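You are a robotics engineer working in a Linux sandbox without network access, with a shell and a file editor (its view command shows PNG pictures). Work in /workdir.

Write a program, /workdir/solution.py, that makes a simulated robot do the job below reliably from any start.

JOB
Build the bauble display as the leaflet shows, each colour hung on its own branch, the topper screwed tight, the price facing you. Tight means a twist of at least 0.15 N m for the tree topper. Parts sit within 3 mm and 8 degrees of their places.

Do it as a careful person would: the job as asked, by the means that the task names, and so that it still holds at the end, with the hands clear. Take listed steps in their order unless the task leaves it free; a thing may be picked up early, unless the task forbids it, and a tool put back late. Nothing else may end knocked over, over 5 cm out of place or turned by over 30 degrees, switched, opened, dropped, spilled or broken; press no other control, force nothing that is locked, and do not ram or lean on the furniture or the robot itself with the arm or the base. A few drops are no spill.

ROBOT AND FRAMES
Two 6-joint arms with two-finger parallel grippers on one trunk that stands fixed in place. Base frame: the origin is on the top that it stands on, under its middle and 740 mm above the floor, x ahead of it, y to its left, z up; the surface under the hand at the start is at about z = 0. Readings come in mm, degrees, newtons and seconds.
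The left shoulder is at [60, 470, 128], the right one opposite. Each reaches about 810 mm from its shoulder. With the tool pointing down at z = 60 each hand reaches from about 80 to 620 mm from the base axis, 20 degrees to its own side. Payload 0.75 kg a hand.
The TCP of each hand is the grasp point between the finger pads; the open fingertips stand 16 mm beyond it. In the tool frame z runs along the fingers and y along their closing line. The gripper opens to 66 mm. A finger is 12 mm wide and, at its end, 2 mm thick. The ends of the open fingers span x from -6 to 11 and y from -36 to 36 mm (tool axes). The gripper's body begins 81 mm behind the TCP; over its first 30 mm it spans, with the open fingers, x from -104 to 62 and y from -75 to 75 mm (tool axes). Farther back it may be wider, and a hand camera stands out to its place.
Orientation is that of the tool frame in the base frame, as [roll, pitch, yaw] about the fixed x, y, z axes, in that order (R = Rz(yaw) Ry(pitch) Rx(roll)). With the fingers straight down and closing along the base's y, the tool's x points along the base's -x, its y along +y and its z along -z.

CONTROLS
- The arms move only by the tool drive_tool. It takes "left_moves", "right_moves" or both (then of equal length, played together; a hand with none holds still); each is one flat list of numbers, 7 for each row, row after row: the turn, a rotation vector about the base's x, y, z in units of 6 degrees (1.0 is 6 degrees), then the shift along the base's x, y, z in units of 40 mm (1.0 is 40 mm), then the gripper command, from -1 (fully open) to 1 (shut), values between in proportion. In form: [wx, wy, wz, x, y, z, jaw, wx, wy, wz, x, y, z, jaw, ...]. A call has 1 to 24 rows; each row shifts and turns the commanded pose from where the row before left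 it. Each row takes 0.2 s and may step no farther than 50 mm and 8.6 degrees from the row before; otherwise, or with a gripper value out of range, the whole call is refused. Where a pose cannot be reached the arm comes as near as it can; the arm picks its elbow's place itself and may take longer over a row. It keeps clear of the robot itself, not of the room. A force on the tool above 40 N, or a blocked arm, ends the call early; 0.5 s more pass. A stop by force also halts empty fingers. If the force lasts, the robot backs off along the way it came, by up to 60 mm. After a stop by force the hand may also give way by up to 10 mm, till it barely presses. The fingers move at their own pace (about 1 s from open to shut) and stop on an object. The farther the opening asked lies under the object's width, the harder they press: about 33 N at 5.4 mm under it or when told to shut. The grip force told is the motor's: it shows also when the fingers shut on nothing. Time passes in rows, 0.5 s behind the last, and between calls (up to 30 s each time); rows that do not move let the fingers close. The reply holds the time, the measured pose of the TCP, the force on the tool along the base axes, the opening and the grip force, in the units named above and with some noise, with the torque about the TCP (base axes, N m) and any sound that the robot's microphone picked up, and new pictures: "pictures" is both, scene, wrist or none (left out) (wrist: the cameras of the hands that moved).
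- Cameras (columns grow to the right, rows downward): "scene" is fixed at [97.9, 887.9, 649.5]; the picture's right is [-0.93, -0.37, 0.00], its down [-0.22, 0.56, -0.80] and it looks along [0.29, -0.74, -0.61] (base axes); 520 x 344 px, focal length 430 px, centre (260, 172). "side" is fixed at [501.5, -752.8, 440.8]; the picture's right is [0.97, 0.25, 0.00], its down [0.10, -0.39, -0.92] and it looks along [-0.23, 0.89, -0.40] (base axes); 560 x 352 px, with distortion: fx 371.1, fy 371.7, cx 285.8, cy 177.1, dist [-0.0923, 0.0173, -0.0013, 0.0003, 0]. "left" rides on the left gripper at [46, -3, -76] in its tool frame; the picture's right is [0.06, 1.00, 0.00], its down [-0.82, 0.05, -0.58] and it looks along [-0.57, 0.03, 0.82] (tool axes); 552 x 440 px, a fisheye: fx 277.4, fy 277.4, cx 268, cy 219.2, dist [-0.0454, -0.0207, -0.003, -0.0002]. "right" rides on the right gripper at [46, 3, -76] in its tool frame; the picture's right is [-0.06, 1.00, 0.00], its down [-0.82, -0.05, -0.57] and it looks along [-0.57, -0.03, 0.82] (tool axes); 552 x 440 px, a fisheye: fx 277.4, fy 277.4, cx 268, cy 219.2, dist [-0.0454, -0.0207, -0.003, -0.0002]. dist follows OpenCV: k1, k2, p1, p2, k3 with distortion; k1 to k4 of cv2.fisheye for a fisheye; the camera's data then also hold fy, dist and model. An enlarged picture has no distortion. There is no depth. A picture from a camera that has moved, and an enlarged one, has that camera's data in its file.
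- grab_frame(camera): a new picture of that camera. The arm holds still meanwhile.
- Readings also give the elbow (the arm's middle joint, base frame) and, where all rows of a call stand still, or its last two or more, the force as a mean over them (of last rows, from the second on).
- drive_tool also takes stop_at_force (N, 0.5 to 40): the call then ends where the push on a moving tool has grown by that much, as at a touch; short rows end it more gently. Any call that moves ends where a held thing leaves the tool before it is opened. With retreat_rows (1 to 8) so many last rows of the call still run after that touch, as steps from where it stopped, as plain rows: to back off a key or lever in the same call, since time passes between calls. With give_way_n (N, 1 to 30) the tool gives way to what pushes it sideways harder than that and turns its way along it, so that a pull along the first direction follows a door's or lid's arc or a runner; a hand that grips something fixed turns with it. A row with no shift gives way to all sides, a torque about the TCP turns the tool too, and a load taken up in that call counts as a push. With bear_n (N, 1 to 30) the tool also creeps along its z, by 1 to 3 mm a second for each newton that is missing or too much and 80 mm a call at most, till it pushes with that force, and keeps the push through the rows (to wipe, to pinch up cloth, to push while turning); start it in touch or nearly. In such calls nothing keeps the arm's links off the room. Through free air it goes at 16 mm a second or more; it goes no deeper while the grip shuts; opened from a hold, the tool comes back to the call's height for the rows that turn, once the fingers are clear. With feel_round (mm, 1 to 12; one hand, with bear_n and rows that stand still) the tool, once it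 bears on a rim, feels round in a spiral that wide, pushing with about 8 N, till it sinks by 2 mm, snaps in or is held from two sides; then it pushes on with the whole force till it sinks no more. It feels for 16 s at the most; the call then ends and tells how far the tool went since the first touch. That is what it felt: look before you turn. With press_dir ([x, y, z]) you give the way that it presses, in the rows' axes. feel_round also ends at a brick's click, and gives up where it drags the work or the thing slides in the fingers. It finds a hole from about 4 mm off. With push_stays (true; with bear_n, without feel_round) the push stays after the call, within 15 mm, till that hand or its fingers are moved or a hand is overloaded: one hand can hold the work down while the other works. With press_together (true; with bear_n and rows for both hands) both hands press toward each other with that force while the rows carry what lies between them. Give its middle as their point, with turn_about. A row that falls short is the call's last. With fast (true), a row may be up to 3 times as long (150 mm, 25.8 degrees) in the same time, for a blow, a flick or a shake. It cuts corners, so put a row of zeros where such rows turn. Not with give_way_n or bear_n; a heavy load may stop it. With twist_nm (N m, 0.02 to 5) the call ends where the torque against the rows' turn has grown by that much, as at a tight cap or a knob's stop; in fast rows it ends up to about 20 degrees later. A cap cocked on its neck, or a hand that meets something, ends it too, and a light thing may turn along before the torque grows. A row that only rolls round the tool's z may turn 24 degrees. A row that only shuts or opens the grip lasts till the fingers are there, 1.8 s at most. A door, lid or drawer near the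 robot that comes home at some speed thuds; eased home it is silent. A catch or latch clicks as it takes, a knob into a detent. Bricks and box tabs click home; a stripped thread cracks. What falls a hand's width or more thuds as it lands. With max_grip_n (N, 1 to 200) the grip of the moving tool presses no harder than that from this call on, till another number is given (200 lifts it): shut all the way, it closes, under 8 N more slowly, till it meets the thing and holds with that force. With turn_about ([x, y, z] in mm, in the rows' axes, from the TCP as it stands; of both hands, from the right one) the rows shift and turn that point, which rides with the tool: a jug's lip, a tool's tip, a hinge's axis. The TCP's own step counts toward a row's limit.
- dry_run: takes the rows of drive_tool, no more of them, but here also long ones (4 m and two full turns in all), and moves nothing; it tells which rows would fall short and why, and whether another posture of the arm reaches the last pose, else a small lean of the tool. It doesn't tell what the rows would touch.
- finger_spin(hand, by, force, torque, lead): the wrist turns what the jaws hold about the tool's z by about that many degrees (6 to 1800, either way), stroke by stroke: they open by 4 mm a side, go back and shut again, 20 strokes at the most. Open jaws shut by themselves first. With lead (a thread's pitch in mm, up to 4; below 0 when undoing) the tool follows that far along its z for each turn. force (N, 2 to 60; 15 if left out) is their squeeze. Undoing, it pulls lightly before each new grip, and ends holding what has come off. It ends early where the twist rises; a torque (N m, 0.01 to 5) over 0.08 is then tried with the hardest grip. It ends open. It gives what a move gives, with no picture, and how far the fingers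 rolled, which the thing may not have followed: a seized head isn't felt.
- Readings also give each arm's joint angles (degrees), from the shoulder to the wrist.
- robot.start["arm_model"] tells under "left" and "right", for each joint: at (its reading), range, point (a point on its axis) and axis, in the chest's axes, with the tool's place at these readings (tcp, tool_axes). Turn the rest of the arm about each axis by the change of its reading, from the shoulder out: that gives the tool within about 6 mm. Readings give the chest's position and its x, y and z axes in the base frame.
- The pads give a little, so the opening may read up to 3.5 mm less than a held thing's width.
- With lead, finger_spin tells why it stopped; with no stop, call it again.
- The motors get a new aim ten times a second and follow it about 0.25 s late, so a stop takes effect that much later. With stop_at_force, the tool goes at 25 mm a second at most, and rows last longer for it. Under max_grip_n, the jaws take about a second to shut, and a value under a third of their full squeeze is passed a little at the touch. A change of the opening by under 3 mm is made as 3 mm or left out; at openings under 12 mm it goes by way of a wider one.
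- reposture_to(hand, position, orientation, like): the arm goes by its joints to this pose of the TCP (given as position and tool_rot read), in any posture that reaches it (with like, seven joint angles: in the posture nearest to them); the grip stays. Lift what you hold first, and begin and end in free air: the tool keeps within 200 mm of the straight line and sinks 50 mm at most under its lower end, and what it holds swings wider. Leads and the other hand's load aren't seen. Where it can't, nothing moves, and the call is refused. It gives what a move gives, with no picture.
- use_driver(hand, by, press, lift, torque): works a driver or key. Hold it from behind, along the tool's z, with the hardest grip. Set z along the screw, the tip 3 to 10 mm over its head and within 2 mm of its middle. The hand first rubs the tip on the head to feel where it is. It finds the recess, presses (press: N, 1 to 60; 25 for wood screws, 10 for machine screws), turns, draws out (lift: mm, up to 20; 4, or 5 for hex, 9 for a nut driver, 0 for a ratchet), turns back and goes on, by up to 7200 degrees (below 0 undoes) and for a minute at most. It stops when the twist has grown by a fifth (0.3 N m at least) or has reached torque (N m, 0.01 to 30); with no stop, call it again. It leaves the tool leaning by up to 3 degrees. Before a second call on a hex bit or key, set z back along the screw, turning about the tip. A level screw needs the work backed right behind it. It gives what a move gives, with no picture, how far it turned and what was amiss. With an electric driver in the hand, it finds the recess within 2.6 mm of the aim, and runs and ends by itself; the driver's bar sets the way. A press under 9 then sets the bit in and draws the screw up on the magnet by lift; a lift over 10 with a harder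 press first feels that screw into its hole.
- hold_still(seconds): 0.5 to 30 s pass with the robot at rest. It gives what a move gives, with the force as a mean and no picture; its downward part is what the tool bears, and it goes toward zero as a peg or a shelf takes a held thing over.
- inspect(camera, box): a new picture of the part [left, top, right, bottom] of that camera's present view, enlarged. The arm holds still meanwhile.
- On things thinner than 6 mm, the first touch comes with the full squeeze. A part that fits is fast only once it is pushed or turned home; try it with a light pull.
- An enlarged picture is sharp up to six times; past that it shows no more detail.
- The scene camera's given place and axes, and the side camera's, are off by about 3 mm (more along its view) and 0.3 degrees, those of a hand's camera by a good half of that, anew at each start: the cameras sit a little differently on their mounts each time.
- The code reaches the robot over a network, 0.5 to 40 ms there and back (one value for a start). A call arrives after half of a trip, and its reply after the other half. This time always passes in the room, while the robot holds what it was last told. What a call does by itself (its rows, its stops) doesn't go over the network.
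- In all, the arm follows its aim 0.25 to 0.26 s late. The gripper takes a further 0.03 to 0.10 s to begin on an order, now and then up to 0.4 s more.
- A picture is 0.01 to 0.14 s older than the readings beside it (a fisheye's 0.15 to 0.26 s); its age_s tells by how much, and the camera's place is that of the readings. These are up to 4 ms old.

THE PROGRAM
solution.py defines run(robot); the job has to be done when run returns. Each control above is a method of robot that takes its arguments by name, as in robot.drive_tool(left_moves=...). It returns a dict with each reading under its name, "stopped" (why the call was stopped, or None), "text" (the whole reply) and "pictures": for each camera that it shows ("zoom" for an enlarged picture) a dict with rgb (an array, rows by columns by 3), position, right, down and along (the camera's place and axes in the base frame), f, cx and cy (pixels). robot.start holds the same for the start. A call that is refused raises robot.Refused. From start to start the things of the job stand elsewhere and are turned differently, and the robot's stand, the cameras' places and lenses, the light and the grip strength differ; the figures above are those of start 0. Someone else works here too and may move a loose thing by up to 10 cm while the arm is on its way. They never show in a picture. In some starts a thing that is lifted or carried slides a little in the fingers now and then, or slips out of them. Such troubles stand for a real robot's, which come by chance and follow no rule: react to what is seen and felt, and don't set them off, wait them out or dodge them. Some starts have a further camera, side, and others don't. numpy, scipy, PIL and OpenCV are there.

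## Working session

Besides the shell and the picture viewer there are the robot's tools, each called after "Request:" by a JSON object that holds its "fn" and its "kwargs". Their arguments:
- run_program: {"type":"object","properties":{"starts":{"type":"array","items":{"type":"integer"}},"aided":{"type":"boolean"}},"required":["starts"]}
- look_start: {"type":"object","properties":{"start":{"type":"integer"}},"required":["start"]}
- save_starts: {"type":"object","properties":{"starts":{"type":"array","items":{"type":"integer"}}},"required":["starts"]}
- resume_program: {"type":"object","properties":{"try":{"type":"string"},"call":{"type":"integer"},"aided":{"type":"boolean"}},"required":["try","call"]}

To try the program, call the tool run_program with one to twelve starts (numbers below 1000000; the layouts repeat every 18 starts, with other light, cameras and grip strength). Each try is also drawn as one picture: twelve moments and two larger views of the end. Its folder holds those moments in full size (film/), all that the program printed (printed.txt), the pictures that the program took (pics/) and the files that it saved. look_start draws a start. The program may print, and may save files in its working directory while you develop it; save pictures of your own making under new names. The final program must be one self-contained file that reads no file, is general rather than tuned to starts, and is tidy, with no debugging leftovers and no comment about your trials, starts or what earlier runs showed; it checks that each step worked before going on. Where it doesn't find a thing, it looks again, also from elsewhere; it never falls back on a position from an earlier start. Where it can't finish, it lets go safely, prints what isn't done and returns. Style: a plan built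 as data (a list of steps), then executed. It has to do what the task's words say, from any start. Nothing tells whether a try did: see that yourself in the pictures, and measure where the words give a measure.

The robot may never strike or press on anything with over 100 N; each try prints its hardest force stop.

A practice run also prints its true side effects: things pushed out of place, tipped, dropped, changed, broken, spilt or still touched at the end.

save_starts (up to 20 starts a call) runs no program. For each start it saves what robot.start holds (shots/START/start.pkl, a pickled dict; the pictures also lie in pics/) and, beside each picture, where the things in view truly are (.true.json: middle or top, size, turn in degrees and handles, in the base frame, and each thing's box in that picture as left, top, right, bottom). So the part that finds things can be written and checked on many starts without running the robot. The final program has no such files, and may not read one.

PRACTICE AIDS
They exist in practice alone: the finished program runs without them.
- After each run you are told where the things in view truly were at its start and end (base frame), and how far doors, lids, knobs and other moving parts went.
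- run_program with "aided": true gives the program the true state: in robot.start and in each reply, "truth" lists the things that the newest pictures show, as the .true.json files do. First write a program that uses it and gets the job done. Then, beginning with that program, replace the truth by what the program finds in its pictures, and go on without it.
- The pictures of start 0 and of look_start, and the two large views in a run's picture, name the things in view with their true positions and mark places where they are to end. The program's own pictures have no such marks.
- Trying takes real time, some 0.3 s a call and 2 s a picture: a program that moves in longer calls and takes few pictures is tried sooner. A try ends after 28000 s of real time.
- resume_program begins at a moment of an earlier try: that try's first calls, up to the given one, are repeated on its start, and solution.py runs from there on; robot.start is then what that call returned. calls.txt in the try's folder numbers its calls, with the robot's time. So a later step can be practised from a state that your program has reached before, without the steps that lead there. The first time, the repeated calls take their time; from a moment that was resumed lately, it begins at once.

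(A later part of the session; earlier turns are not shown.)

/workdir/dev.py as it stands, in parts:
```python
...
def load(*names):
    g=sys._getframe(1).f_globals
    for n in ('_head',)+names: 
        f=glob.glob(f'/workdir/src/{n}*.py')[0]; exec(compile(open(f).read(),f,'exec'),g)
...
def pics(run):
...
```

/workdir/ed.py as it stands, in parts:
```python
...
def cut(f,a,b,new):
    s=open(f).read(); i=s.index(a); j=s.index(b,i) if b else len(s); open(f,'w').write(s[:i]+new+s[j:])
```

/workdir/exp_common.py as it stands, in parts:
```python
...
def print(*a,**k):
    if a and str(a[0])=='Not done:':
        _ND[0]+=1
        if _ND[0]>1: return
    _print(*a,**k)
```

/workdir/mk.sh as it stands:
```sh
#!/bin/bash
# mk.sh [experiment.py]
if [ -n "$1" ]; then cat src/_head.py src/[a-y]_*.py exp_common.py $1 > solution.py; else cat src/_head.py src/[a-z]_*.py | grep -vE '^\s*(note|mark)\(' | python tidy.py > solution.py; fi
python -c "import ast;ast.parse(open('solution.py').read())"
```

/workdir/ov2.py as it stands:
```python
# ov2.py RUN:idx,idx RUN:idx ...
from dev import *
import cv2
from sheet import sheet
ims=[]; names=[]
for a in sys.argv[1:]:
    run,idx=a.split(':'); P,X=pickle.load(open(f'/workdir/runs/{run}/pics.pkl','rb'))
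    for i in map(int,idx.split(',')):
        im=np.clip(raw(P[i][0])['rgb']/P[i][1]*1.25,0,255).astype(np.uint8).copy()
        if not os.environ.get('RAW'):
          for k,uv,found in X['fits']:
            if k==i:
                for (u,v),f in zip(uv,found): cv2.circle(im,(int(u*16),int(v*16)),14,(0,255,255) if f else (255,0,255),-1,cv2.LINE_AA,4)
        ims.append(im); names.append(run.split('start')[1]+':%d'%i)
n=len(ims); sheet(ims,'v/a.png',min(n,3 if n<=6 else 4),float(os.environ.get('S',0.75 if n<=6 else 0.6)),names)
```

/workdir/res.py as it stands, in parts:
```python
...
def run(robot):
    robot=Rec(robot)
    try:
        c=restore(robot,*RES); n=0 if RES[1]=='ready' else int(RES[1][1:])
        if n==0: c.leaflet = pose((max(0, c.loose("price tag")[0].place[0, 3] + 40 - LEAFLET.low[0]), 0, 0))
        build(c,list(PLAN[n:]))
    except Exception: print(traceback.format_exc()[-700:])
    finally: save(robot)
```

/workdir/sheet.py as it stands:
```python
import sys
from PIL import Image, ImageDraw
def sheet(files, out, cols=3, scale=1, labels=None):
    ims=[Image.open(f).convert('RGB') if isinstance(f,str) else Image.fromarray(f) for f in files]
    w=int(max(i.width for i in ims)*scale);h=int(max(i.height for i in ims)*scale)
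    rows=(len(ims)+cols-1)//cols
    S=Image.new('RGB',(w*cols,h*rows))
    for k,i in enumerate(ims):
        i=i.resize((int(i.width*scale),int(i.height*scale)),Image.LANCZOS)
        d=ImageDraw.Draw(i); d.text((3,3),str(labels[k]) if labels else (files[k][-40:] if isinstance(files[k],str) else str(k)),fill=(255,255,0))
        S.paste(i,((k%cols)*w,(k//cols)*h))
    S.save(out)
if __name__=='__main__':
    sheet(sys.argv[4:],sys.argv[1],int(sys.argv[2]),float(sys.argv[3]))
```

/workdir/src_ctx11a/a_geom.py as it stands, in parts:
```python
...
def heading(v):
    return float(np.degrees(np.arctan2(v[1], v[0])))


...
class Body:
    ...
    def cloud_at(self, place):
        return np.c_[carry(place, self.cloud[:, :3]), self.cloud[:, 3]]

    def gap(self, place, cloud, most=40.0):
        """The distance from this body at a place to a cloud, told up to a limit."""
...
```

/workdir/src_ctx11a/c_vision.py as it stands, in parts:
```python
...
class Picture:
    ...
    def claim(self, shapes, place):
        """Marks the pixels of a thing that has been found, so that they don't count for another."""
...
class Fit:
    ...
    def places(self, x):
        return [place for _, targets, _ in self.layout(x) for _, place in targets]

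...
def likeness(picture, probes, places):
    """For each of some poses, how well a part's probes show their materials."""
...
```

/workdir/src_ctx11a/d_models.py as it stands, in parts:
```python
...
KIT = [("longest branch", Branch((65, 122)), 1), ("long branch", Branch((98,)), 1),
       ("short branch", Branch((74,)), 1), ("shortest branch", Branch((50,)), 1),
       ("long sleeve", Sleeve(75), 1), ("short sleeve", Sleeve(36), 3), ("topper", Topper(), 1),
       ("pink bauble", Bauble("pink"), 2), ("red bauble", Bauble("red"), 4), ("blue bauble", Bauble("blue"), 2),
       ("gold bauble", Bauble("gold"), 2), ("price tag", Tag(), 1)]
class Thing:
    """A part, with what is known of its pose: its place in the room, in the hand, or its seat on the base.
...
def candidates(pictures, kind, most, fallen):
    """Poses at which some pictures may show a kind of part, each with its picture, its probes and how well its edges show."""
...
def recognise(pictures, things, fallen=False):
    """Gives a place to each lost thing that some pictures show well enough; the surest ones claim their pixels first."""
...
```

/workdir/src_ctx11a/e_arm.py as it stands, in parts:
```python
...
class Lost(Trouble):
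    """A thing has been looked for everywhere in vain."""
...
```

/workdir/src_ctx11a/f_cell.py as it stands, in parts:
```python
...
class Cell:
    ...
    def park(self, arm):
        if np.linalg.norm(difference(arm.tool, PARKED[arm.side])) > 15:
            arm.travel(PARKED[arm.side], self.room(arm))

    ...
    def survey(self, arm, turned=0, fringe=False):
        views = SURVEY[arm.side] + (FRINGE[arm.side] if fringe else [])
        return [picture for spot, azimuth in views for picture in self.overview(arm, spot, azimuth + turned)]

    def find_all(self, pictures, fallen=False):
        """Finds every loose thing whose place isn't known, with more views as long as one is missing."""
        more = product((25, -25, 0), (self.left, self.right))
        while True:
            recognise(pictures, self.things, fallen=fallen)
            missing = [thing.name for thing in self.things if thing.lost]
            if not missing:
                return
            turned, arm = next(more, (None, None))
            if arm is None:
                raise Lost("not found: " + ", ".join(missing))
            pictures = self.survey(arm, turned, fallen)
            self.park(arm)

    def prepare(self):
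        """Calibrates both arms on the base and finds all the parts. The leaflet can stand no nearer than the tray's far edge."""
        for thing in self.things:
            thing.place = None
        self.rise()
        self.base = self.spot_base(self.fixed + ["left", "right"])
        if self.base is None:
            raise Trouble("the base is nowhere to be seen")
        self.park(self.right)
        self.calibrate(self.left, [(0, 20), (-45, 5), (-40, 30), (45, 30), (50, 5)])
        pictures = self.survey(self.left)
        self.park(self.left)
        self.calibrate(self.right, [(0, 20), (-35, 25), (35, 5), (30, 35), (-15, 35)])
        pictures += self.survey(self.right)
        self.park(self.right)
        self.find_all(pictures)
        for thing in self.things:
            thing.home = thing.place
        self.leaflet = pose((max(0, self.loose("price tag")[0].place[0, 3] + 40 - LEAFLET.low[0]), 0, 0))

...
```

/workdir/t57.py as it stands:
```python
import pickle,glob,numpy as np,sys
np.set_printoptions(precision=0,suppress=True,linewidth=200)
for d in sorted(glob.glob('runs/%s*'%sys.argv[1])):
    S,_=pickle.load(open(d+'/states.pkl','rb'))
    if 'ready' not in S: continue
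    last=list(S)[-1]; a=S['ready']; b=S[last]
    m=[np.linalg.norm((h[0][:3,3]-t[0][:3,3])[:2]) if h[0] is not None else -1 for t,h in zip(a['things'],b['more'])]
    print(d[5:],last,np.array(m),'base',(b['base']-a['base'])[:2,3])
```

Request:
{"fn": "run_program", "kwargs": {"starts": [3204,3314,3423,3533,3643,3754,3863,3973,4069,4180,4293,4408]}}

```text
start 3204: the program ran to its end; ended at 1725 s after 1230 calls; force stops 0; side effects: none; picture: runs/049_start3204/film.png
truly, at the start (base frame, mm): marble base middle [373.0, 154.0, 141.0], turned -82.0 degrees; long sleeve middle [444.0, -2.0, 38.0], turned -101.0 degrees; longest branch middle [346.0, -242.0, 7.0], turned 13.0 degrees; hooked bauble middle [256.0, 486.0, 47.0], turned -98.0 degrees; hooked bauble middle [307.0, 418.0, 47.0], turned -98.0 degrees; hooked bauble middle [299.0, 359.0, 47.0], turned -98.0 degrees; hooked bauble middle [434.0, 462.0, 47.0], turned -98.0 degrees; short sleeve middle [158.0, 228.0, 18.0], turned -79.0 degrees; long branch middle [376.0, -155.0, 7.0], turned -4.0 degrees; hooked bauble middle [240.0, 367.0, 47.0], turned -98.0 degrees; hooked bauble middle [375.0, 470.0, 47.0], turned -98.0 degrees; short sleeve middle [355.0, 278.0, 18.0], turned -93.0 degrees; short branch middle [357.0, -102.0, 7.0], turned -1.0 degrees; hooked bauble middle [315.0, 478.0, 47.0], turned -98.0 degrees; hooked bauble middle [359.0, 351.0, 47.0], turned -98.0 degrees; short sleeve middle [401.0, 270.0, 18.0], turned -54.0 degrees
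truly, at the end (base frame, mm): marble base middle [373.0, 154.0, 141.0], turned -82.0 degrees; long sleeve middle [372.0, 154.0, 68.0], turned 175.0 degrees; longest branch middle [373.0, 154.0, 112.0], turned 97.0 degrees; hooked bauble middle [365.0, 218.0, 78.0], turned 5.0 degrees; hooked bauble middle [381.0, 90.0, 78.0], turned 7.0 degrees; hooked bauble middle [358.0, 275.0, 78.0], turned 8.0 degrees; hooked bauble middle [388.0, 33.0, 78.0], turned 8.0 degrees; short sleeve middle [373.0, 154.0, 137.0], turned 30.0 degrees; long branch middle [373.0, 154.0, 162.0], turned -173.0 degrees; hooked bauble middle [470.0, 166.0, 128.0], turned -82.0 degrees; hooked bauble middle [275.0, 142.0, 128.0], turned -83.0 degrees; short sleeve middle [373.0, 154.0, 187.0], turned -139.0 degrees; short branch middle [373.0, 154.0, 212.0], turned -84.0 degrees; hooked bauble middle [381.0, 80.0, 178.0], turned 6.0 degrees; hooked bauble middle [365.0, 227.0, 178.0], turned 6.0 degrees; short sleeve middle [373.0, 154.0, 237.0], turned 42.0 degrees

start 3314: the program ran to its end; ended at 1857 s after 1344 calls; force stops 0; side effects: none; picture: runs/049_start3314/film.png
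truly, at the start (base frame, mm): marble base middle [393.0, 161.0, 141.0], turned -107.0 degrees; long sleeve middle [467.0, -25.0, 38.0], turned -104.0 degrees; longest branch middle [420.0, -227.0, 7.0], turned 10.0 degrees; hooked bauble middle [292.0, 482.0, 47.0], turned -88.0 degrees; hooked bauble middle [354.0, 424.0, 47.0], turned -88.0 degrees; hooked bauble middle [357.0, 364.0, 47.0], turned -88.0 degrees; hooked bauble middle [472.0, 489.0, 47.0], turned -88.0 degrees; short sleeve middle [185.0, 187.0, 18.0], turned -74.0 degrees; long branch middle [341.0, -160.0, 7.0], turned 0.0 degrees; hooked bauble middle [297.0, 362.0, 47.0], turned -88.0 degrees; hooked bauble middle [412.0, 486.0, 47.0], turned -88.0 degrees; short sleeve middle [261.0, 171.0, 18.0], turned -120.0 degrees; short branch middle [440.0, -108.0, 7.0], turned -2.0 degrees; hooked bauble middle [352.0, 484.0, 47.0], turned -88.0 degrees; hooked bauble middle [416.0, 367.0, 47.0], turned -88.0 degrees; short sleeve middle [267.0, 274.0, 18.0], turned -111.0 degrees
truly, at the end (base frame, mm): marble base middle [389.0, 155.0, 141.0], turned -96.0 degrees; long sleeve middle [390.0, 155.0, 68.0], turned 161.0 degrees; longest branch middle [390.0, 155.0, 112.0], turned 87.0 degrees; hooked bauble middle [392.0, 219.0, 78.0], turned -7.0 degrees; hooked bauble middle [387.0, 90.0, 78.0], turned 1.0 degrees; hooked bauble middle [395.0, 277.0, 78.0], turned -2.0 degrees; hooked bauble middle [384.0, 33.0, 78.0], turned -2.0 degrees; short sleeve middle [389.0, 155.0, 187.0], turned -142.0 degrees; long branch middle [389.0, 155.0, 162.0], turned 174.0 degrees; hooked bauble middle [292.0, 165.0, 128.0], turned -96.0 degrees; hooked bauble middle [487.0, 144.0, 128.0], turned -96.0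 degrees; short sleeve middle [390.0, 155.0, 237.0], turned -153.0 degrees; short branch middle [390.0, 155.0, 212.0], turned 82.0 degrees; hooked bauble middle [400.0, 229.0, 178.0], turned -7.0 degrees; hooked bauble middle [380.0, 81.0, 178.0], turned -5.0 degrees; short sleeve middle [389.0, 155.0, 137.0], turned 114.0 degrees

start 3423: the program ran to its end; ended at 1757 s after 1283 calls; force stops 0; side effects: none; picture: runs/049_start3423/film.png
truly, at the start (base frame, mm): marble base middle [390.0, 156.0, 141.0], turned -105.0 degrees; long sleeve middle [487.0, 25.0, 38.0], turned -75.0 degrees; longest branch middle [263.0, -239.0, 7.0], turned 15.0 degrees; hooked bauble middle [290.0, 451.0, 47.0], turned -91.0 degrees; hooked bauble middle [349.0, 390.0, 47.0], turned -91.0 degrees; hooked bauble middle [348.0, 330.0, 47.0], turned -91.0 degrees; hooked bauble middle [470.0, 447.0, 47.0], turned -91.0 degrees; short sleeve middle [237.0, 267.0, 18.0], turned -97.0 degrees; long branch middle [362.0, -159.0, 7.0], turned -1.0 degrees; hooked bauble middle [288.0, 331.0, 47.0], turned -91.0 degrees; hooked bauble middle [410.0, 449.0, 47.0], turned -91.0 degrees; short sleeve middle [206.0, 174.0, 18.0], turned -73.0 degrees; short branch middle [315.0, -104.0, 7.0], turned -3.0 degrees; hooked bauble middle [350.0, 450.0, 47.0], turned -91.0 degrees; hooked bauble middle [408.0, 329.0, 47.0], turned -91.0 degrees; short sleeve middle [275.0, 208.0, 18.0], turned -81.0 degrees
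truly, at the end (base frame, mm): marble base middle [380.0, 147.0, 141.0], turned -98.0 degrees; long sleeve middle [380.0, 147.0, 68.0], turned -83.0 degrees; longest branch middle [380.0, 147.0, 112.0], turned 86.0 degrees; hooked bauble middle [384.0, 213.0, 78.0], turned -7.0 degrees; hooked bauble middle [375.0, 83.0, 78.0], turned -4.0 degrees; hooked bauble middle [388.0, 268.0, 78.0], turned 176.0 degrees; hooked bauble middle [371.0, 26.0, 78.0], turned -4.0 degrees; short sleeve middle [379.0, 147.0, 137.0], turned -167.0 degrees; long branch middle [380.0, 147.0, 162.0], turned 173.0 degrees; hooked bauble middle [282.0, 159.0, 128.0], turned -97.0 degrees; hooked bauble middle [477.0, 135.0, 128.0], turned -97.0 degrees; short sleeve middle [380.0, 147.0, 187.0], turned -126.0 degrees; short branch middle [379.0, 147.0, 212.0], turned -99.0 degrees; hooked bauble middle [368.0, 74.0, 178.0], turned -9.0 degrees; hooked bauble middle [390.0, 220.0, 178.0], turned -9.0 degrees; short sleeve middle [379.0, 147.0, 237.0], turned -128.0 degrees

start 3533: the program ran to its end; ended at 948 s after 700 calls; force stops 0; side effects: none; picture: runs/049_start3533/film.png
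truly, at the start (base frame, mm): marble base middle [382.0, 138.0, 141.0], turned -85.0 degrees; long sleeve middle [379.0, 25.0, 38.0], turned -63.0 degrees; longest branch middle [291.0, -253.0, 7.0], turned 12.0 degrees; hooked bauble middle [254.0, 455.0, 47.0], turned -89.0 degrees; hooked bauble middle [316.0, 397.0, 47.0], turned -89.0 degrees; hooked bauble middle [317.0, 337.0, 47.0], turned -89.0 degrees; hooked bauble middle [434.0, 460.0, 47.0], turned -89.0 degrees; short sleeve middle [165.0, 170.0, 18.0], turned -74.0 degrees; long branch middle [297.0, -165.0, 7.0], turned -7.0 degrees; hooked bauble middle [257.0, 335.0, 47.0], turned -89.0 degrees; hooked bauble middle [374.0, 458.0, 47.0], turned -89.0 degrees; short sleeve middle [257.0, 269.0, 18.0], turned -110.0 degrees; short branch middle [389.0, -106.0, 7.0], turned 0.0 degrees; hooked bauble middle [314.0, 457.0, 47.0], turned -89.0 degrees; hooked bauble middle [377.0, 338.0, 47.0], turned -89.0 degrees; short sleeve middle [342.0, 247.0, 18.0], turned -82.0 degrees
truly, at the end (base frame, mm): marble base middle [382.0, 138.0, 141.0], turned -85.0 degrees; long sleeve middle [382.0, 138.0, 68.0], turned -60.0 degrees; longest branch middle [382.0, 138.0, 112.0], turned -85.0 degrees; hooked bauble middle [254.0, 455.0, 47.0], turned -89.0 degrees; hooked bauble middle [316.0, 397.0, 47.0], turned -89.0 degrees; hooked bauble middle [317.0, 337.0, 47.0], turned -89.0 degrees; hooked bauble middle [434.0, 460.0, 47.0], turned -89.0 degrees; short sleeve middle [382.0, 138.0, 187.0], turned -114.0 degrees; long branch middle [382.0, 138.0, 162.0], turned -175.0 degrees; hooked bauble middle [257.0, 335.0, 47.0], turned -89.0 degrees; hooked bauble middle [374.0, 458.0, 47.0], turned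 -89.0 degrees; short sleeve middle [382.0, 138.0, 137.0], turned 143.0 degrees; short branch middle [376.0, -53.0, 7.0], turned -19.0 degrees; hooked bauble middle [314.0, 457.0, 47.0], turned -89.0 degrees; hooked bauble middle [377.0, 338.0, 47.0], turned -89.0 degrees; short sleeve middle [342.0, 247.0, 18.0], turned -82.0 degrees
slide on the short branch: not found: short branch
slide on the short branch: not found: short branch
Stopped: it has gone wrong too often
Not done: slide on the short branch

start 3643: the program ran to its end; ended at 1859 s after 1306 calls; force stops 0; side effects: none; picture: runs/049_start3643/film.png
truly, at the start (base frame, mm): marble base middle [366.0, 107.0, 141.0], turned -83.0 degrees; long sleeve middle [471.0, 45.0, 38.0], turned -118.0 degrees; longest branch middle [288.0, -220.0, 7.0], turned 3.0 degrees; hooked bauble middle [267.0, 468.0, 47.0], turned -91.0 degrees; hooked bauble middle [326.0, 407.0, 47.0], turned -91.0 degrees; hooked bauble middle [325.0, 347.0, 47.0], turned -91.0 degrees; hooked bauble middle [447.0, 465.0, 47.0], turned -91.0 degrees; short sleeve middle [371.0, 212.0, 18.0], turned -80.0 degrees; long branch middle [345.0, -169.0, 7.0], turned 2.0 degrees; hooked bauble middle [265.0, 348.0, 47.0], turned -91.0 degrees; hooked bauble middle [387.0, 466.0, 47.0], turned -91.0 degrees; short sleeve middle [246.0, 165.0, 18.0], turned -61.0 degrees; short branch middle [341.0, -111.0, 7.0], turned 3.0 degrees; hooked bauble middle [327.0, 467.0, 47.0], turned -91.0 degrees; hooked bauble middle [385.0, 346.0, 47.0], turned -91.0 degrees; short sleeve middle [193.0, 140.0, 18.0], turned -119.0 degrees
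truly, at the end (base frame, mm): marble base middle [371.0, 109.0, 141.0], turned -88.0 degrees; long sleeve middle [371.0, 110.0, 68.0], turned -121.0 degrees; longest branch middle [371.0, 109.0, 112.0], turned 90.0 degrees; hooked bauble middle [371.0, 175.0, 78.0], turned -4.0 degrees; hooked bauble middle [371.0, 44.0, 78.0], turned 0.0 degrees; hooked bauble middle [372.0, 231.0, 78.0], turned -1.0 degrees; hooked bauble middle [371.0, -12.0, 78.0], turned 0.0 degrees; short sleeve middle [371.0, 109.0, 237.0], turned 27.0 degrees; long branch middle [371.0, 110.0, 162.0], turned -178.0 degrees; hooked bauble middle [273.0, 106.0, 128.0], turned -88.0 degrees; hooked bauble middle [469.0, 113.0, 128.0], turned -88.0 degrees; short sleeve middle [371.0, 109.0, 187.0], turned -123.0 degrees; short branch middle [371.0, 109.0, 212.0], turned -90.0 degrees; hooked bauble middle [372.0, 36.0, 178.0], turned 4.0 degrees; hooked bauble middle [371.0, 183.0, 178.0], turned 0.0 degrees; short sleeve middle [371.0, 110.0, 137.0], turned -134.0 degrees

start 3754: the program ran to its end; ended at 1748 s after 1242 calls; force stops 0; side effects: none; picture: runs/049_start3754/film.png
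truly, at the start (base frame, mm): marble base middle [368.0, 155.0, 141.0], turned -84.0 degrees; long sleeve middle [461.0, 52.0, 38.0], turned -96.0 degrees; longest branch middle [341.0, -246.0, 7.0], turned -16.0 degrees; hooked bauble middle [268.0, 483.0, 47.0], turned -89.0 degrees; hooked bauble middle [330.0, 425.0, 47.0], turned -89.0 degrees; hooked bauble middle [331.0, 365.0, 47.0], turned -89.0 degrees; hooked bauble middle [448.0, 487.0, 47.0], turned -89.0 degrees; short sleeve middle [253.0, 151.0, 18.0], turned -88.0 degrees; long branch middle [351.0, -162.0, 7.0], turned -3.0 degrees; hooked bauble middle [271.0, 363.0, 47.0], turned -89.0 degrees; hooked bauble middle [388.0, 486.0, 47.0], turned -89.0 degrees; short sleeve middle [224.0, 246.0, 18.0], turned -87.0 degrees; short branch middle [382.0, -107.0, 7.0], turned -6.0 degrees; hooked bauble middle [328.0, 485.0, 47.0], turned -89.0 degrees; hooked bauble middle [391.0, 366.0, 47.0], turned -89.0 degrees; short sleeve middle [419.0, 286.0, 18.0], turned -66.0 degrees
truly, at the end (base frame, mm): marble base middle [363.0, 151.0, 141.0], turned -89.0 degrees; long sleeve middle [363.0, 151.0, 68.0], turned -104.0 degrees; longest branch middle [363.0, 151.0, 112.0], turned 91.0 degrees; hooked bauble middle [364.0, 86.0, 78.0], turned 5.0 degrees; hooked bauble middle [362.0, 215.0, 78.0], turned -2.0 degrees; hooked bauble middle [365.0, 29.0, 78.0], turned 1.0 degrees; hooked bauble middle [361.0, 272.0, 78.0], turned 1.0 degrees; short sleeve middle [363.0, 151.0, 187.0], turned -86.0 degrees; long branch middle [363.0, 151.0, 162.0], turned -180.0 degrees; hooked bauble middle [461.0, 151.0, 128.0], turned -89.0 degrees; hooked bauble middle [265.0, 151.0, 128.0], turned -89.0 degrees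; short sleeve middle [363.0, 151.0, 137.0], turned 167.0 degrees; short branch middle [363.0, 151.0, 212.0], turned -92.0 degrees; hooked bauble middle [365.0, 224.0, 178.0], turned -1.0 degrees; hooked bauble middle [361.0, 77.0, 178.0], turned -1.0 degrees; short sleeve middle [363.0, 151.0, 237.0], turned 21.0 degrees

start 3863: the program ran to its end; ended at 1784 s after 1278 calls; force stops 0; side effects: none; picture: runs/049_start3863/film.png
truly, at the start (base frame, mm): marble base middle [350.0, 154.0, 141.0], turned -104.0 degrees; long sleeve middle [442.0, 31.0, 38.0], turned -97.0 degrees; longest branch middle [278.0, -204.0, 7.0], turned 2.0 degrees; hooked bauble middle [232.0, 492.0, 47.0], turned -91.0 degrees; hooked bauble middle [290.0, 431.0, 47.0], turned -91.0 degrees; hooked bauble middle [288.0, 371.0, 47.0], turned -91.0 degrees; hooked bauble middle [411.0, 487.0, 47.0], turned -91.0 degrees; short sleeve middle [202.0, 145.0, 18.0], turned -81.0 degrees; long branch middle [348.0, -158.0, 7.0], turned 0.0 degrees; hooked bauble middle [228.0, 372.0, 47.0], turned -91.0 degrees; hooked bauble middle [352.0, 489.0, 47.0], turned -91.0 degrees; short sleeve middle [210.0, 93.0, 18.0], turned -115.0 degrees; short branch middle [364.0, -93.0, 7.0], turned -1.0 degrees; hooked bauble middle [292.0, 491.0, 47.0], turned -91.0 degrees; hooked bauble middle [348.0, 369.0, 47.0], turned -91.0 degrees; short sleeve middle [232.0, 272.0, 18.0], turned -126.0 degrees
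truly, at the end (base frame, mm): marble base middle [345.0, 153.0, 141.0], turned -119.0 degrees; long sleeve middle [346.0, 154.0, 68.0], turned -133.0 degrees; longest branch middle [345.0, 153.0, 112.0], turned 61.0 degrees; hooked bauble middle [377.0, 209.0, 78.0], turned -32.0 degrees; hooked bauble middle [314.0, 97.0, 78.0], turned -27.0 degrees; hooked bauble middle [405.0, 260.0, 78.0], turned -30.0 degrees; hooked bauble middle [285.0, 46.0, 78.0], turned -29.0 degrees; short sleeve middle [345.0, 153.0, 187.0], turned -130.0 degrees; long branch middle [346.0, 153.0, 162.0], turned -30.0 degrees; hooked bauble middle [431.0, 104.0, 128.0], turned -120.0 degrees; hooked bauble middle [260.0, 201.0, 128.0], turned -120.0 degrees; short sleeve middle [345.0, 153.0, 237.0], turned -150.0 degrees; short branch middle [345.0, 153.0, 212.0], turned -123.0 degrees; hooked bauble middle [305.0, 91.0, 178.0], turned -34.0 degrees; hooked bauble middle [387.0, 215.0, 178.0], turned -33.0 degrees; short sleeve middle [345.0, 153.0, 137.0], turned 145.0 degrees

start 3973: the program ran to its end; ended at 1936 s after 1350 calls; force stops 0; side effects: none; picture: runs/049_start3973/film.png
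truly, at the start (base frame, mm): marble base middle [406.0, 141.0, 141.0], turned -72.0 degrees; long sleeve middle [428.0, 24.0, 38.0], turned -89.0 degrees; longest branch middle [305.0, -213.0, 7.0], turned 5.0 degrees; hooked bauble middle [309.0, 472.0, 47.0], turned -94.0 degrees; hooked bauble middle [365.0, 409.0, 47.0], turned -94.0 degrees; hooked bauble middle [362.0, 349.0, 47.0], turned -94.0 degrees; hooked bauble middle [489.0, 461.0, 47.0], turned -94.0 degrees; short sleeve middle [176.0, 220.0, 18.0], turned -85.0 degrees; long branch middle [381.0, -150.0, 7.0], turned 3.0 degrees; hooked bauble middle [302.0, 352.0, 47.0], turned -94.0 degrees; hooked bauble middle [429.0, 465.0, 47.0], turned -94.0 degrees; short sleeve middle [286.0, 179.0, 18.0], turned -94.0 degrees; short branch middle [343.0, -100.0, 7.0], turned -1.0 degrees; hooked bauble middle [369.0, 469.0, 47.0], turned -94.0 degrees; hooked bauble middle [422.0, 345.0, 47.0], turned -94.0 degrees; short sleeve middle [344.0, 279.0, 18.0], turned -126.0 degrees
truly, at the end (base frame, mm): marble base middle [412.0, 143.0, 141.0], turned -80.0 degrees; long sleeve middle [412.0, 143.0, 68.0], turned -156.0 degrees; longest branch middle [412.0, 143.0, 112.0], turned 96.0 degrees; hooked bauble middle [405.0, 208.0, 78.0], turned 5.0 degrees; hooked bauble middle [419.0, 79.0, 78.0], turned 6.0 degrees; hooked bauble middle [398.0, 264.0, 78.0], turned 6.0 degrees; hooked bauble middle [426.0, 22.0, 78.0], turned 6.0 degrees; short sleeve middle [412.0, 142.0, 137.0], turned 67.0 degrees; long branch middle [412.0, 143.0, 162.0], turned -171.0 degrees; hooked bauble middle [316.0, 128.0, 128.0], turned -81.0 degrees; hooked bauble middle [509.0, 158.0, 128.0], turned -81.0 degrees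; short sleeve middle [412.0, 142.0, 237.0], turned -128.0 degrees; short branch middle [412.0, 143.0, 212.0], turned -84.0 degrees; hooked bauble middle [420.0, 68.0, 178.0], turned 6.0 degrees; hooked bauble middle [404.0, 216.0, 178.0], turned 6.0 degrees; short sleeve middle [412.0, 143.0, 187.0], turned 163.0 degrees

start 4069: the program ran to its end; ended at 1856 s after 1332 calls; force stops 0; side effects: none; picture: runs/049_start4069/film.png
truly, at the start (base frame, mm): marble base middle [353.0, 125.0, 141.0], turned -95.0 degrees; long sleeve middle [452.0, 103.0, 38.0], turned -83.0 degrees; longest branch middle [301.0, -233.0, 7.0], turned -12.0 degrees; hooked bauble middle [240.0, 464.0, 47.0], turned -93.0 degrees; hooked bauble middle [296.0, 400.0, 47.0], turned -93.0 degrees; hooked bauble middle [293.0, 340.0, 47.0], turned -93.0 degrees; hooked bauble middle [419.0, 453.0, 47.0], turned -93.0 degrees; short sleeve middle [229.0, 150.0, 18.0], turned -89.0 degrees; long branch middle [335.0, -149.0, 7.0], turned 1.0 degrees; hooked bauble middle [233.0, 344.0, 47.0], turned -93.0 degrees; hooked bauble middle [360.0, 457.0, 47.0], turned -93.0 degrees; short sleeve middle [239.0, 205.0, 18.0], turned -96.0 degrees; short branch middle [398.0, -98.0, 7.0], turned 4.0 degrees; hooked bauble middle [300.0, 460.0, 47.0], turned -93.0 degrees; hooked bauble middle [352.0, 337.0, 47.0], turned -93.0 degrees; short sleeve middle [252.0, 250.0, 18.0], turned -108.0 degrees
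truly, at the end (base frame, mm): marble base middle [356.0, 126.0, 141.0], turned -97.0 degrees; long sleeve middle [356.0, 127.0, 68.0], turned 12.0 degrees; longest branch middle [356.0, 126.0, 112.0], turned 83.0 degrees; hooked bauble middle [365.0, 191.0, 78.0], turned -11.0 degrees; hooked bauble middle [348.0, 62.0, 78.0], turned -7.0 degrees; hooked bauble middle [372.0, 247.0, 78.0], turned -7.0 degrees; hooked bauble middle [341.0, 5.0, 78.0], turned -7.0 degrees; short sleeve middle [356.0, 126.0, 237.0], turned -37.0 degrees; long branch middle [356.0, 126.0, 162.0], turned 171.0 degrees; hooked bauble middle [259.0, 142.0, 128.0], turned -99.0 degrees; hooked bauble middle [452.0, 111.0, 128.0], turned -99.0 degrees; short sleeve middle [356.0, 126.0, 187.0], turned -112.0 degrees; short branch middle [356.0, 126.0, 212.0], turned 80.0 degrees; hooked bauble middle [369.0, 199.0, 178.0], turned -10.0 degrees; hooked bauble middle [343.0, 54.0, 178.0], turned -10.0 degrees; short sleeve middle [356.0, 126.0, 137.0], turned -131.0 degrees

start 4180: the program ran to its end; ended at 1676 s after 1236 calls; force stops 0; side effects: none; picture: runs/049_start4180/film.png
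truly, at the start (base frame, mm): marble base middle [418.0, 133.0, 141.0], turned -90.0 degrees; long sleeve middle [474.0, -37.0, 38.0], turned -120.0 degrees; longest branch middle [393.0, -240.0, 7.0], turned 2.0 degrees; hooked bauble middle [227.0, 456.0, 47.0], turned -88.0 degrees; hooked bauble middle [289.0, 398.0, 47.0], turned -88.0 degrees; hooked bauble middle [290.0, 338.0, 47.0], turned -88.0 degrees; hooked bauble middle [407.0, 461.0, 47.0], turned -88.0 degrees; short sleeve middle [152.0, 157.0, 18.0], turned -86.0 degrees; long branch middle [354.0, -176.0, 7.0], turned 6.0 degrees; hooked bauble middle [230.0, 336.0, 47.0], turned -88.0 degrees; hooked bauble middle [347.0, 460.0, 47.0], turned -88.0 degrees; short sleeve middle [289.0, 200.0, 18.0], turned -78.0 degrees; short branch middle [378.0, -109.0, 7.0], turned -5.0 degrees; hooked bauble middle [287.0, 458.0, 47.0], turned -88.0 degrees; hooked bauble middle [350.0, 340.0, 47.0], turned -88.0 degrees; short sleeve middle [405.0, 260.0, 18.0], turned -63.0 degrees
truly, at the end (base frame, mm): marble base middle [420.0, 134.0, 141.0], turned -92.0 degrees; long sleeve middle [419.0, 133.0, 68.0], turned -103.0 degrees; longest branch middle [419.0, 134.0, 112.0], turned 89.0 degrees; hooked bauble middle [420.0, 199.0, 78.0], turned -3.0 degrees; hooked bauble middle [418.0, 69.0, 78.0], turned -1.0 degrees; hooked bauble middle [421.0, 257.0, 78.0], turned -1.0 degrees; hooked bauble middle [417.0, 11.0, 78.0], turned -1.0 degrees; short sleeve middle [419.0, 134.0, 137.0], turned 83.0 degrees; long branch middle [419.0, 134.0, 162.0], turned 179.0 degrees; hooked bauble middle [321.0, 136.0, 128.0], turned -91.0 degrees; hooked bauble middle [517.0, 131.0, 128.0], turned -91.0 degrees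; short sleeve middle [419.0, 134.0, 187.0], turned -138.0 degrees; short branch middle [419.0, 134.0, 212.0], turned -93.0 degrees; hooked bauble middle [423.0, 208.0, 178.0], turned -2.0 degrees; hooked bauble middle [416.0, 60.0, 178.0], turned -2.0 degrees; short sleeve middle [419.0, 134.0, 237.0], turned 28.0 degrees

start 4293: the program ran to its end; ended at 1784 s after 1310 calls; force stops 0; side effects: none; picture: runs/049_start4293/film.png
truly, at the start (base frame, mm): marble base middle [356.0, 136.0, 141.0], turned -94.0 degrees; long sleeve middle [446.0, -6.0, 38.0], turned -89.0 degrees; longest branch middle [407.0, -261.0, 7.0], turned 5.0 degrees; hooked bauble middle [278.0, 467.0, 47.0], turned -94.0 degrees; hooked bauble middle [333.0, 403.0, 47.0], turned -94.0 degrees; hooked bauble middle [329.0, 343.0, 47.0], turned -94.0 degrees; hooked bauble middle [458.0, 453.0, 47.0], turned -94.0 degrees; short sleeve middle [194.0, 213.0, 18.0], turned -110.0 degrees; long branch middle [315.0, -177.0, 7.0], turned -10.0 degrees; hooked bauble middle [269.0, 347.0, 47.0], turned -94.0 degrees; hooked bauble middle [398.0, 458.0, 47.0], turned -94.0 degrees; short sleeve middle [192.0, 168.0, 18.0], turned -110.0 degrees; short branch middle [360.0, -91.0, 7.0], turned 1.0 degrees; hooked bauble middle [338.0, 462.0, 47.0], turned -94.0 degrees; hooked bauble middle [388.0, 338.0, 47.0], turned -94.0 degrees; short sleeve middle [287.0, 267.0, 18.0], turned -86.0 degrees
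truly, at the end (base frame, mm): marble base middle [352.0, 135.0, 141.0], turned -101.0 degrees; long sleeve middle [352.0, 135.0, 68.0], turned -115.0 degrees; longest branch middle [352.0, 135.0, 112.0], turned 79.0 degrees; hooked bauble middle [364.0, 199.0, 78.0], turned -11.0 degrees; hooked bauble middle [339.0, 72.0, 78.0], turned -11.0 degrees; hooked bauble middle [376.0, 255.0, 78.0], turned -11.0 degrees; hooked bauble middle [328.0, 17.0, 78.0], turned -11.0 degrees; short sleeve middle [352.0, 135.0, 137.0], turned -35.0 degrees; long branch middle [352.0, 135.0, 162.0], turned 169.0 degrees; hooked bauble middle [447.0, 116.0, 128.0], turned -101.0 degrees; hooked bauble middle [255.0, 154.0, 128.0], turned -101.0 degrees; short sleeve middle [352.0, 135.0, 237.0], turned -160.0 degrees; short branch middle [352.0, 135.0, 212.0], turned -103.0 degrees; hooked bauble middle [335.0, 63.0, 178.0], turned -13.0 degrees; hooked bauble middle [368.0, 207.0, 178.0], turned -13.0 degrees; short sleeve middle [351.0, 135.0, 187.0], turned -147.0 degrees

start 4408: the program ran to its end; ended at 1820 s after 1291 calls; force stops 0; side effects: none; picture: runs/049_start4408/film.png
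truly, at the start (base frame, mm): marble base middle [375.0, 151.0, 141.0], turned -128.0 degrees; long sleeve middle [446.0, -4.0, 38.0], turned -103.0 degrees; longest branch middle [383.0, -237.0, 7.0], turned -7.0 degrees; hooked bauble middle [228.0, 487.0, 47.0], turned -97.0 degrees; hooked bauble middle [280.0, 420.0, 47.0], turned -97.0 degrees; hooked bauble middle [272.0, 360.0, 47.0], turned -97.0 degrees; hooked bauble middle [407.0, 464.0, 47.0], turned -97.0 degrees; short sleeve middle [224.0, 257.0, 18.0], turned -110.0 degrees; long branch middle [372.0, -169.0, 7.0], turned -5.0 degrees; hooked bauble middle [213.0, 368.0, 47.0], turned -97.0 degrees; hooked bauble middle [347.0, 472.0, 47.0], turned -97.0 degrees; short sleeve middle [360.0, 276.0, 18.0], turned -94.0 degrees; short branch middle [345.0, -109.0, 7.0], turned 1.0 degrees; hooked bauble middle [288.0, 479.0, 47.0], turned -97.0 degrees; hooked bauble middle [332.0, 353.0, 47.0], turned -97.0 degrees; short sleeve middle [216.0, 139.0, 18.0], turned -65.0 degrees
truly, at the end (base frame, mm): marble base middle [368.0, 146.0, 141.0], turned -110.0 degrees; long sleeve middle [368.0, 146.0, 68.0], turned 155.0 degrees; longest branch middle [368.0, 146.0, 112.0], turned 74.0 degrees; hooked bauble middle [350.0, 83.0, 78.0], turned -16.0 degrees; hooked bauble middle [386.0, 208.0, 78.0], turned -20.0 degrees; hooked bauble middle [334.0, 29.0, 78.0], turned -16.0 degrees; hooked bauble middle [402.0, 262.0, 78.0], turned -16.0 degrees; short sleeve middle [368.0, 146.0, 137.0], turned 119.0 degrees; long branch middle [368.0, 146.0, 162.0], turned 160.0 degrees; hooked bauble middle [460.0, 113.0, 128.0], turned -110.0 degrees; hooked bauble middle [276.0, 179.0, 128.0], turned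 -110.0 degrees; short sleeve middle [368.0, 146.0, 187.0], turned -143.0 degrees; short branch middle [368.0, 146.0, 212.0], turned 72.0 degrees; hooked bauble middle [391.0, 216.0, 178.0], turned -18.0 degrees; hooked bauble middle [346.0, 76.0, 178.0], turned -17.0 degrees; short sleeve middle [368.0, 146.0, 237.0], turned -100.0 degrees
```

```bash
cd /workdir; awk '/mark s7/{f=1} f' runs/049_start3533/notes.txt | cut -c1-160 | head -20; grep -c . runs/049_start3533/notes.txt; grep -h -E "TROUBLE|FOUND|STOP|BLOCKED|TIGHT" runs/049_start*/notes.txt | cut -c1-100 | head -30; cat dev.py
```

```text
393 == mark s7
397 match short branch pic72 sup 0.00/332 [0.0 0.0 0.0 0.0 0.0 -0.0]
546 TROUBLE not found: short branch 
549 base in sup 0.67/72 [372.8 125.9] -86.4
552 view base pic119 sup 0.95/187 [-0.0 0.1 0.4 0.1 0.0 -0.0]
552 MISS None
698 TROUBLE not found: short branch 
698 STOPPED Traceback (most recent call last):
  File "solution.py", line 2313, in build
    carry_out(cell, steps[0])
    ~~~~~~~~~^^^^^^^^^^^^^^^^
  File "solution.py", line 2285, in carry_out
    raise Trouble("it has gone wrong too often")
<run_path>.Trouble: it has gone wrong too often

136
496 FOUND short sleeve [230.7 105.7 17.7] 0.0
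494 FOUND shortest branch [255.8 -2.7 7.1] 0.0
197 FOUND longest branch [169.1 -82.9 9.5] 1.8
288 FOUND long branch [293.4 -152.3 4.5] 0.7
546 TROUBLE not found: short branch 
698 TROUBLE not found: short branch 
698 STOPPED Traceback (most recent call last):
398 FOUND short branch [254.3 -76.6 7.1] 0.0
292 FOUND long branch [265.2 -157.6 7.1] 0.0
1016 TIGHT WAY 14
245 FOUND longest branch [121.7 -187.8 7.0] 0.0
import pickle,glob,os,sys
import numpy as np
np.set_printoptions(precision=2,suppress=True,linewidth=170)
def load(*names):
    g=sys._getframe(1).f_globals
    for n in ('_head',)+names: 
        f=glob.glob(f'/workdir/src/{n}*.py')[0]; exec(compile(open(f).read(),f,'exec'),g)
def log(run): return pickle.load(open(glob.glob(f'/workdir/runs/{run}/log.pkl')[0],'rb'))
def draw(fit,k=0,scale=1,gain=1.2):
    import cv2
    pics=[]
    for o in fit.outlines:
        if not any(o.picture is p for p in pics): pics.append(o.picture)
    pic=pics[k]; im=cv2.resize(np.clip(pic.colour*gain,0,255).astype(np.uint8),None,fx=scale,fy=scale,interpolation=cv2.INTER_CUBIC)
    P=fit.places(fit.x); i=0
    for o,pl in zip(fit.outlines,P):
        n=len(o.uv)
        if o.picture is pic:
            for (u,v),f in zip(o.pixels(pl),fit.found[i:i+n]): cv2.circle(im,(int(((u+.5)*scale-.5)*16),int(((v+.5)*scale-.5)*16)),14,(0,255,255) if f else (255,0,255),-1,cv2.LINE_AA,4)
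        i+=n
    return im
def campose(p):
    from scipy.spatial.transform import Rotation
    T=np.eye(4); T[:3,3]=p['position']; T[:3,:3]=Rotation.from_matrix(np.array([p['right'],p['down'],p['along']]).T).as_matrix(); return T
def raw(d):
    import cv2
    return d if d['rgb'].ndim==3 else dict(d,rgb=cv2.imdecode(d['rgb'],1))
def pics(run):
    import sys
    G=sys._getframe(1).f_globals
    P,X=pickle.load(open(glob.glob(f'/workdir/runs/{run}/pics.pkl')[0],'rb'))
    class Lazy:
        def __init__(s): s.c={}; s.raw=P
        def __len__(s): return len(P)
        def __getitem__(s,i):
            if i not in s.c:
                d,t,c,cov,last=P[i]; d=raw(d); w=last and last[2 if last[1]=='left' else 3]
                s.c[i]=G['Picture'](d,t,c,[(G['fingers'](round(w+1)).shapes,p,m) for p,m in cov[:1]])
            return s.c[i]
    return Lazy(),X
```

```bash
cd /workdir && export OMP_NUM_THREADS=1 OPENBLAS_NUM_THREADS=1; S=0.7 python ov2.py 049_start3533:72,73,74,75,82,83
```

```text
(no output)
```

View /workdir/v/a.png

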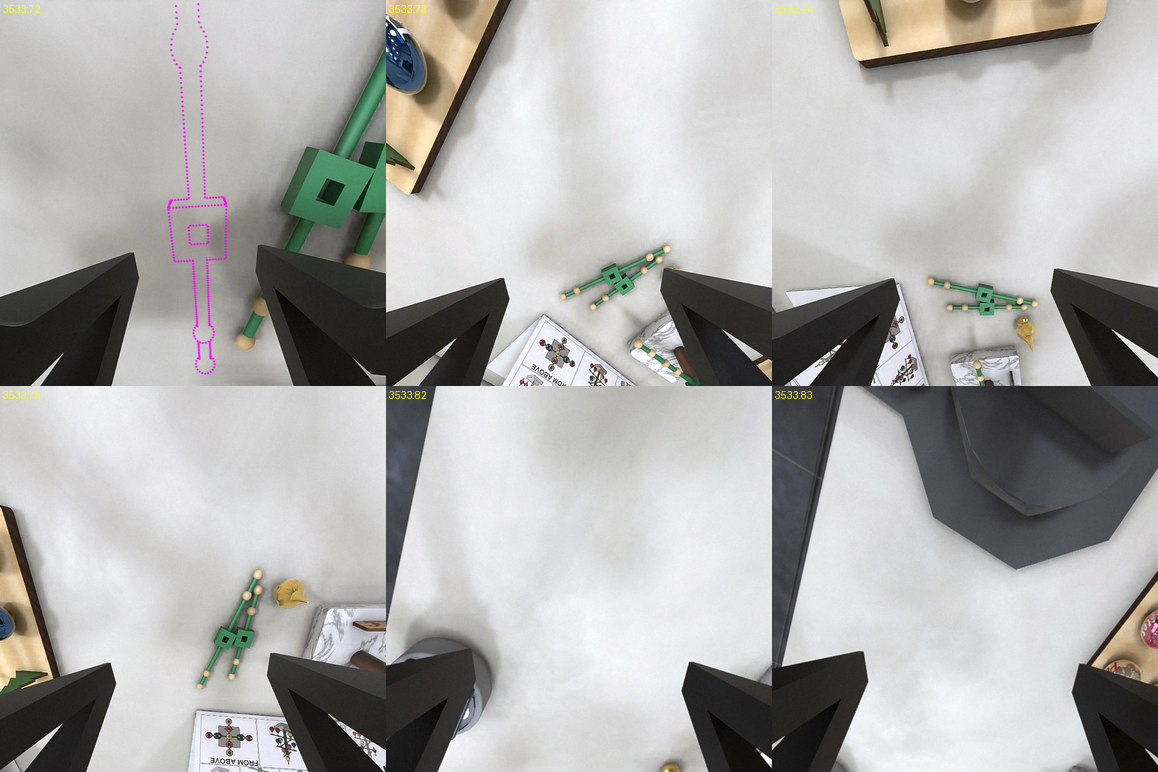

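```bash
cd /workdir && export OMP_NUM_THREADS=1 OPENBLAS_NUM_THREADS=1; cat > t80.py <<'E'
from dev import *
load('a_','b_','c_','d_')
run='049_start3533'; P,X=pics(run); S=pickle.load(open(f'runs/{run}/states.pkl','rb'))[0]['s7']
things=[Thing(n,k) for n,k,c in KIT for _ in range(c)]
for t,x in zip(things,S['things']): t.place,t.in_hand,t.seat=x
sb,ss=things[2],things[3]; print('old',sb.place[:3,3],ss.place[:3,3],heading(ss.place[:,0])); sb.place=None
for i in (73,74,75):
    p=P[i]
    for place,pic,probes,e in candidates([p],sb.kind,3,False): print(i,'free short',place[:3,3],round(heading(place[:,0])),round(e,2),likeness(pic,probes,place[None]),round(ss.body.gap(ss.place,sb.body.cloud_at(place)),1))
    for place,pic,probes,e in candidates([p],ss.kind,3,False): print(i,'free shortest',place[:3,3],round(heading(place[:,0])),round(e,2),likeness(pic,probes,place[None]))
    for t in things:
        if t.place is not None: p.claim(t.body.shapes,t.place)
    for place,pic,probes,e in candidates([p],sb.kind,3,False): print(i,'claimed',place[:3,3],round(heading(place[:,0])),round(e,2),likeness(pic,probes,place[None]))
E
python t80.py; python t57.py 049 2>&1 | tail -15
```

```text
old [ 391.32 -108.49    7.23] [377.52 -48.82   7.41] 2.1247531561420154
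73 free short [377.34 -56.7    7.09] 161 1.08 [1.23] -6.7
73 free short [381.7  -31.51   7.02] -2 0.37 [0.36] -4.1
73 free short [354.67 -34.78   7.04] 180 0.26 [0.38] -2.0
73 free shortest [374.68 -29.72   7.01] 174 0.95 [1.23]
73 free shortest [377.41 -56.66   7.09] 161 0.93 [0.62]
73 free shortest [357.28 -40.13   7.11] 171 0.31 [0.46]
73 claimed [381.7  -31.51   7.02] -2 0.37 [0.29]
74 free short [378.52 -55.77   7.07] 161 1.13 [1.23] -6.1
74 free short [375.82 -28.93   7.1 ] -5 0.74 [0.41] -2.6
74 free short [353.6  -38.68   7.03] 5 0.34 [0.46] -3.9
74 free shortest [375.82 -28.93   6.95] 174 1.0 [1.23]
74 free shortest [378.44 -55.71   7.05] 161 0.97 [0.62]
74 free shortest [356.07 -39.62   7.02] 170 0.4 [0.51]
74 claimed [375.82 -28.93   7.1 ] -5 0.74 [0.27]
75 free short [376.48 -56.86   7.16] 161 1.03 [1.23] -6.7
75 free short [373.94 -29.88   7.06] 174 0.73 [0.39] -4.6
75 free short [355.3  -32.67   7.13] 178 0.25 [0.33] -1.6
75 free shortest [373.91 -29.85   7.  ] 174 1.01 [1.23]
75 free shortest [376.57 -56.84   7.03] 161 0.87 [0.62]
75 free shortest [355.72 -42.19   7.03] 169 0.3 [0.48]
75 claimed [381.51 -32.95   7.04] -2 0.31 [0.29]
049_start3204 s32 [3. 2. 4. 2. 4. 2. 2. 3. 1. 2. 1. 2. 2. 3. 3. 2. 2. 1. 1. 1.] base [0. 0.]
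049_start3314 s32 [2. 2. 3. 1. 3. 2. 1. 0. 1. 1. 1. 1. 1. 1. 1. 1. 1. 1. 1. 2.] base [-4. -7.]
049_start3423 s32 [ 4.  6. 10. 14.  1.  3.  2.  4.  2.  2.  1.  2.  2.  1.  1.  2.  2.  1.  1.  3.] base [-11.  -9.]
049_start3533 s7 [2. 0. 0. 0. 4. 0. 2. 1. 0. 0. 0. 0. 0. 0. 0. 0. 0. 0. 0. 1.] base [0. 0.]
049_start3643 s32 [2. 1. 0. 6. 0. 1. 2. 1. 1. 1. 1. 1. 1. 2. 1. 1. 2. 1. 1. 1.] base [5. 3.]
049_start3754 s32 [0. 1. 0. 1. 2. 2. 1. 3. 2. 0. 1. 1. 1. 1. 0. 2. 0. 1. 1. 1.] base [-4. -4.]
049_start3863 s32 [4. 0. 9. 1. 9. 3. 1. 4. 4. 2. 2. 2. 2. 2. 2. 2. 2. 2. 2. 2.] base [-3. -0.]
049_start3973 s32 [2. 2. 2. 2. 2. 3. 2. 3. 2. 1. 2. 1. 1. 1. 1. 1. 2. 1. 0. 1.] base [6. 2.]
049_start4069 s32 [2. 1. 1. 1. 0. 2. 1. 1. 1. 1. 1. 1. 1. 2. 1. 1. 1. 1. 2. 1.] base [3. 2.]
049_start4180 s32 [1. 1. 3. 0. 0. 1. 1. 0. 2. 0. 1. 1. 1. 1. 1. 0. 0. 0. 1. 1.] base [1. 0.]
049_start4293 s32 [1. 2. 2. 2. 3. 3. 2. 3. 2. 1. 1. 2. 1. 2. 1. 1. 0. 0. 1. 1.] base [-5.  0.]
049_start4408 s32 [3. 3. 3. 2. 6. 0. 1. 2. 2. 1. 1. 2. 1. 1. 1. 1. 1. 2. 2. 2.] base [-7. -5.]
```

```bash
cd /workdir && python - <<'E'
from ed import *
cut('src/f_cell.py','    def find_all(','    def prepare(','''    def forget_table(self):
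        """Has the parts on the bare table looked for anew: a thing that was moved may have pushed them, and lie in their places."""
        for thing in self.things:
            if thing.seat is None and thing.goal is None and not isinstance(thing.kind, (Bauble, Tag)):
                thing.place = None

    def find_all(self, pictures, fallen=False):
        """Finds every loose thing whose place isn't known, with more views as long as one is missing."""
        more = product((25, -25, 0), (self.left, self.right))
        while True:
            recognise(pictures, self.things, fallen=fallen)
            missing = [thing.name for thing in self.things if thing.lost]
            if not missing:
                return
            turned, arm = next(more, (None, None))
            if arm is None:
                raise Lost("not found: " + ", ".join(missing))
            if turned < 0 and arm is self.left:
                self.forget_table()
            pictures = self.survey(arm, turned, fallen)
            self.park(arm)

''')
E
sed -i "1s/.*/RES=('049_start3533','s7')/" res.py; sed -i 's/build(c,list(PLAN\[n:\]))/del PLAN[UPTO:]; build(c,list(PLAN[n:]))/; 1s/$/; UPTO=11/' res.py; cat res.py; ./mk.sh res.py
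```

```text
RES=('049_start3533','s7'); UPTO=11
def run(robot):
    robot=Rec(robot)
    try:
        c=restore(robot,*RES); n=0 if RES[1]=='ready' else int(RES[1][1:])
        if n==0: c.leaflet = pose((max(0, c.loose("price tag")[0].place[0, 3] + 40 - LEAFLET.low[0]), 0, 0))
        del PLAN[UPTO:]; build(c,list(PLAN[n:]))
    except Exception: print(traceback.format_exc()[-700:])
    finally: save(robot)
```

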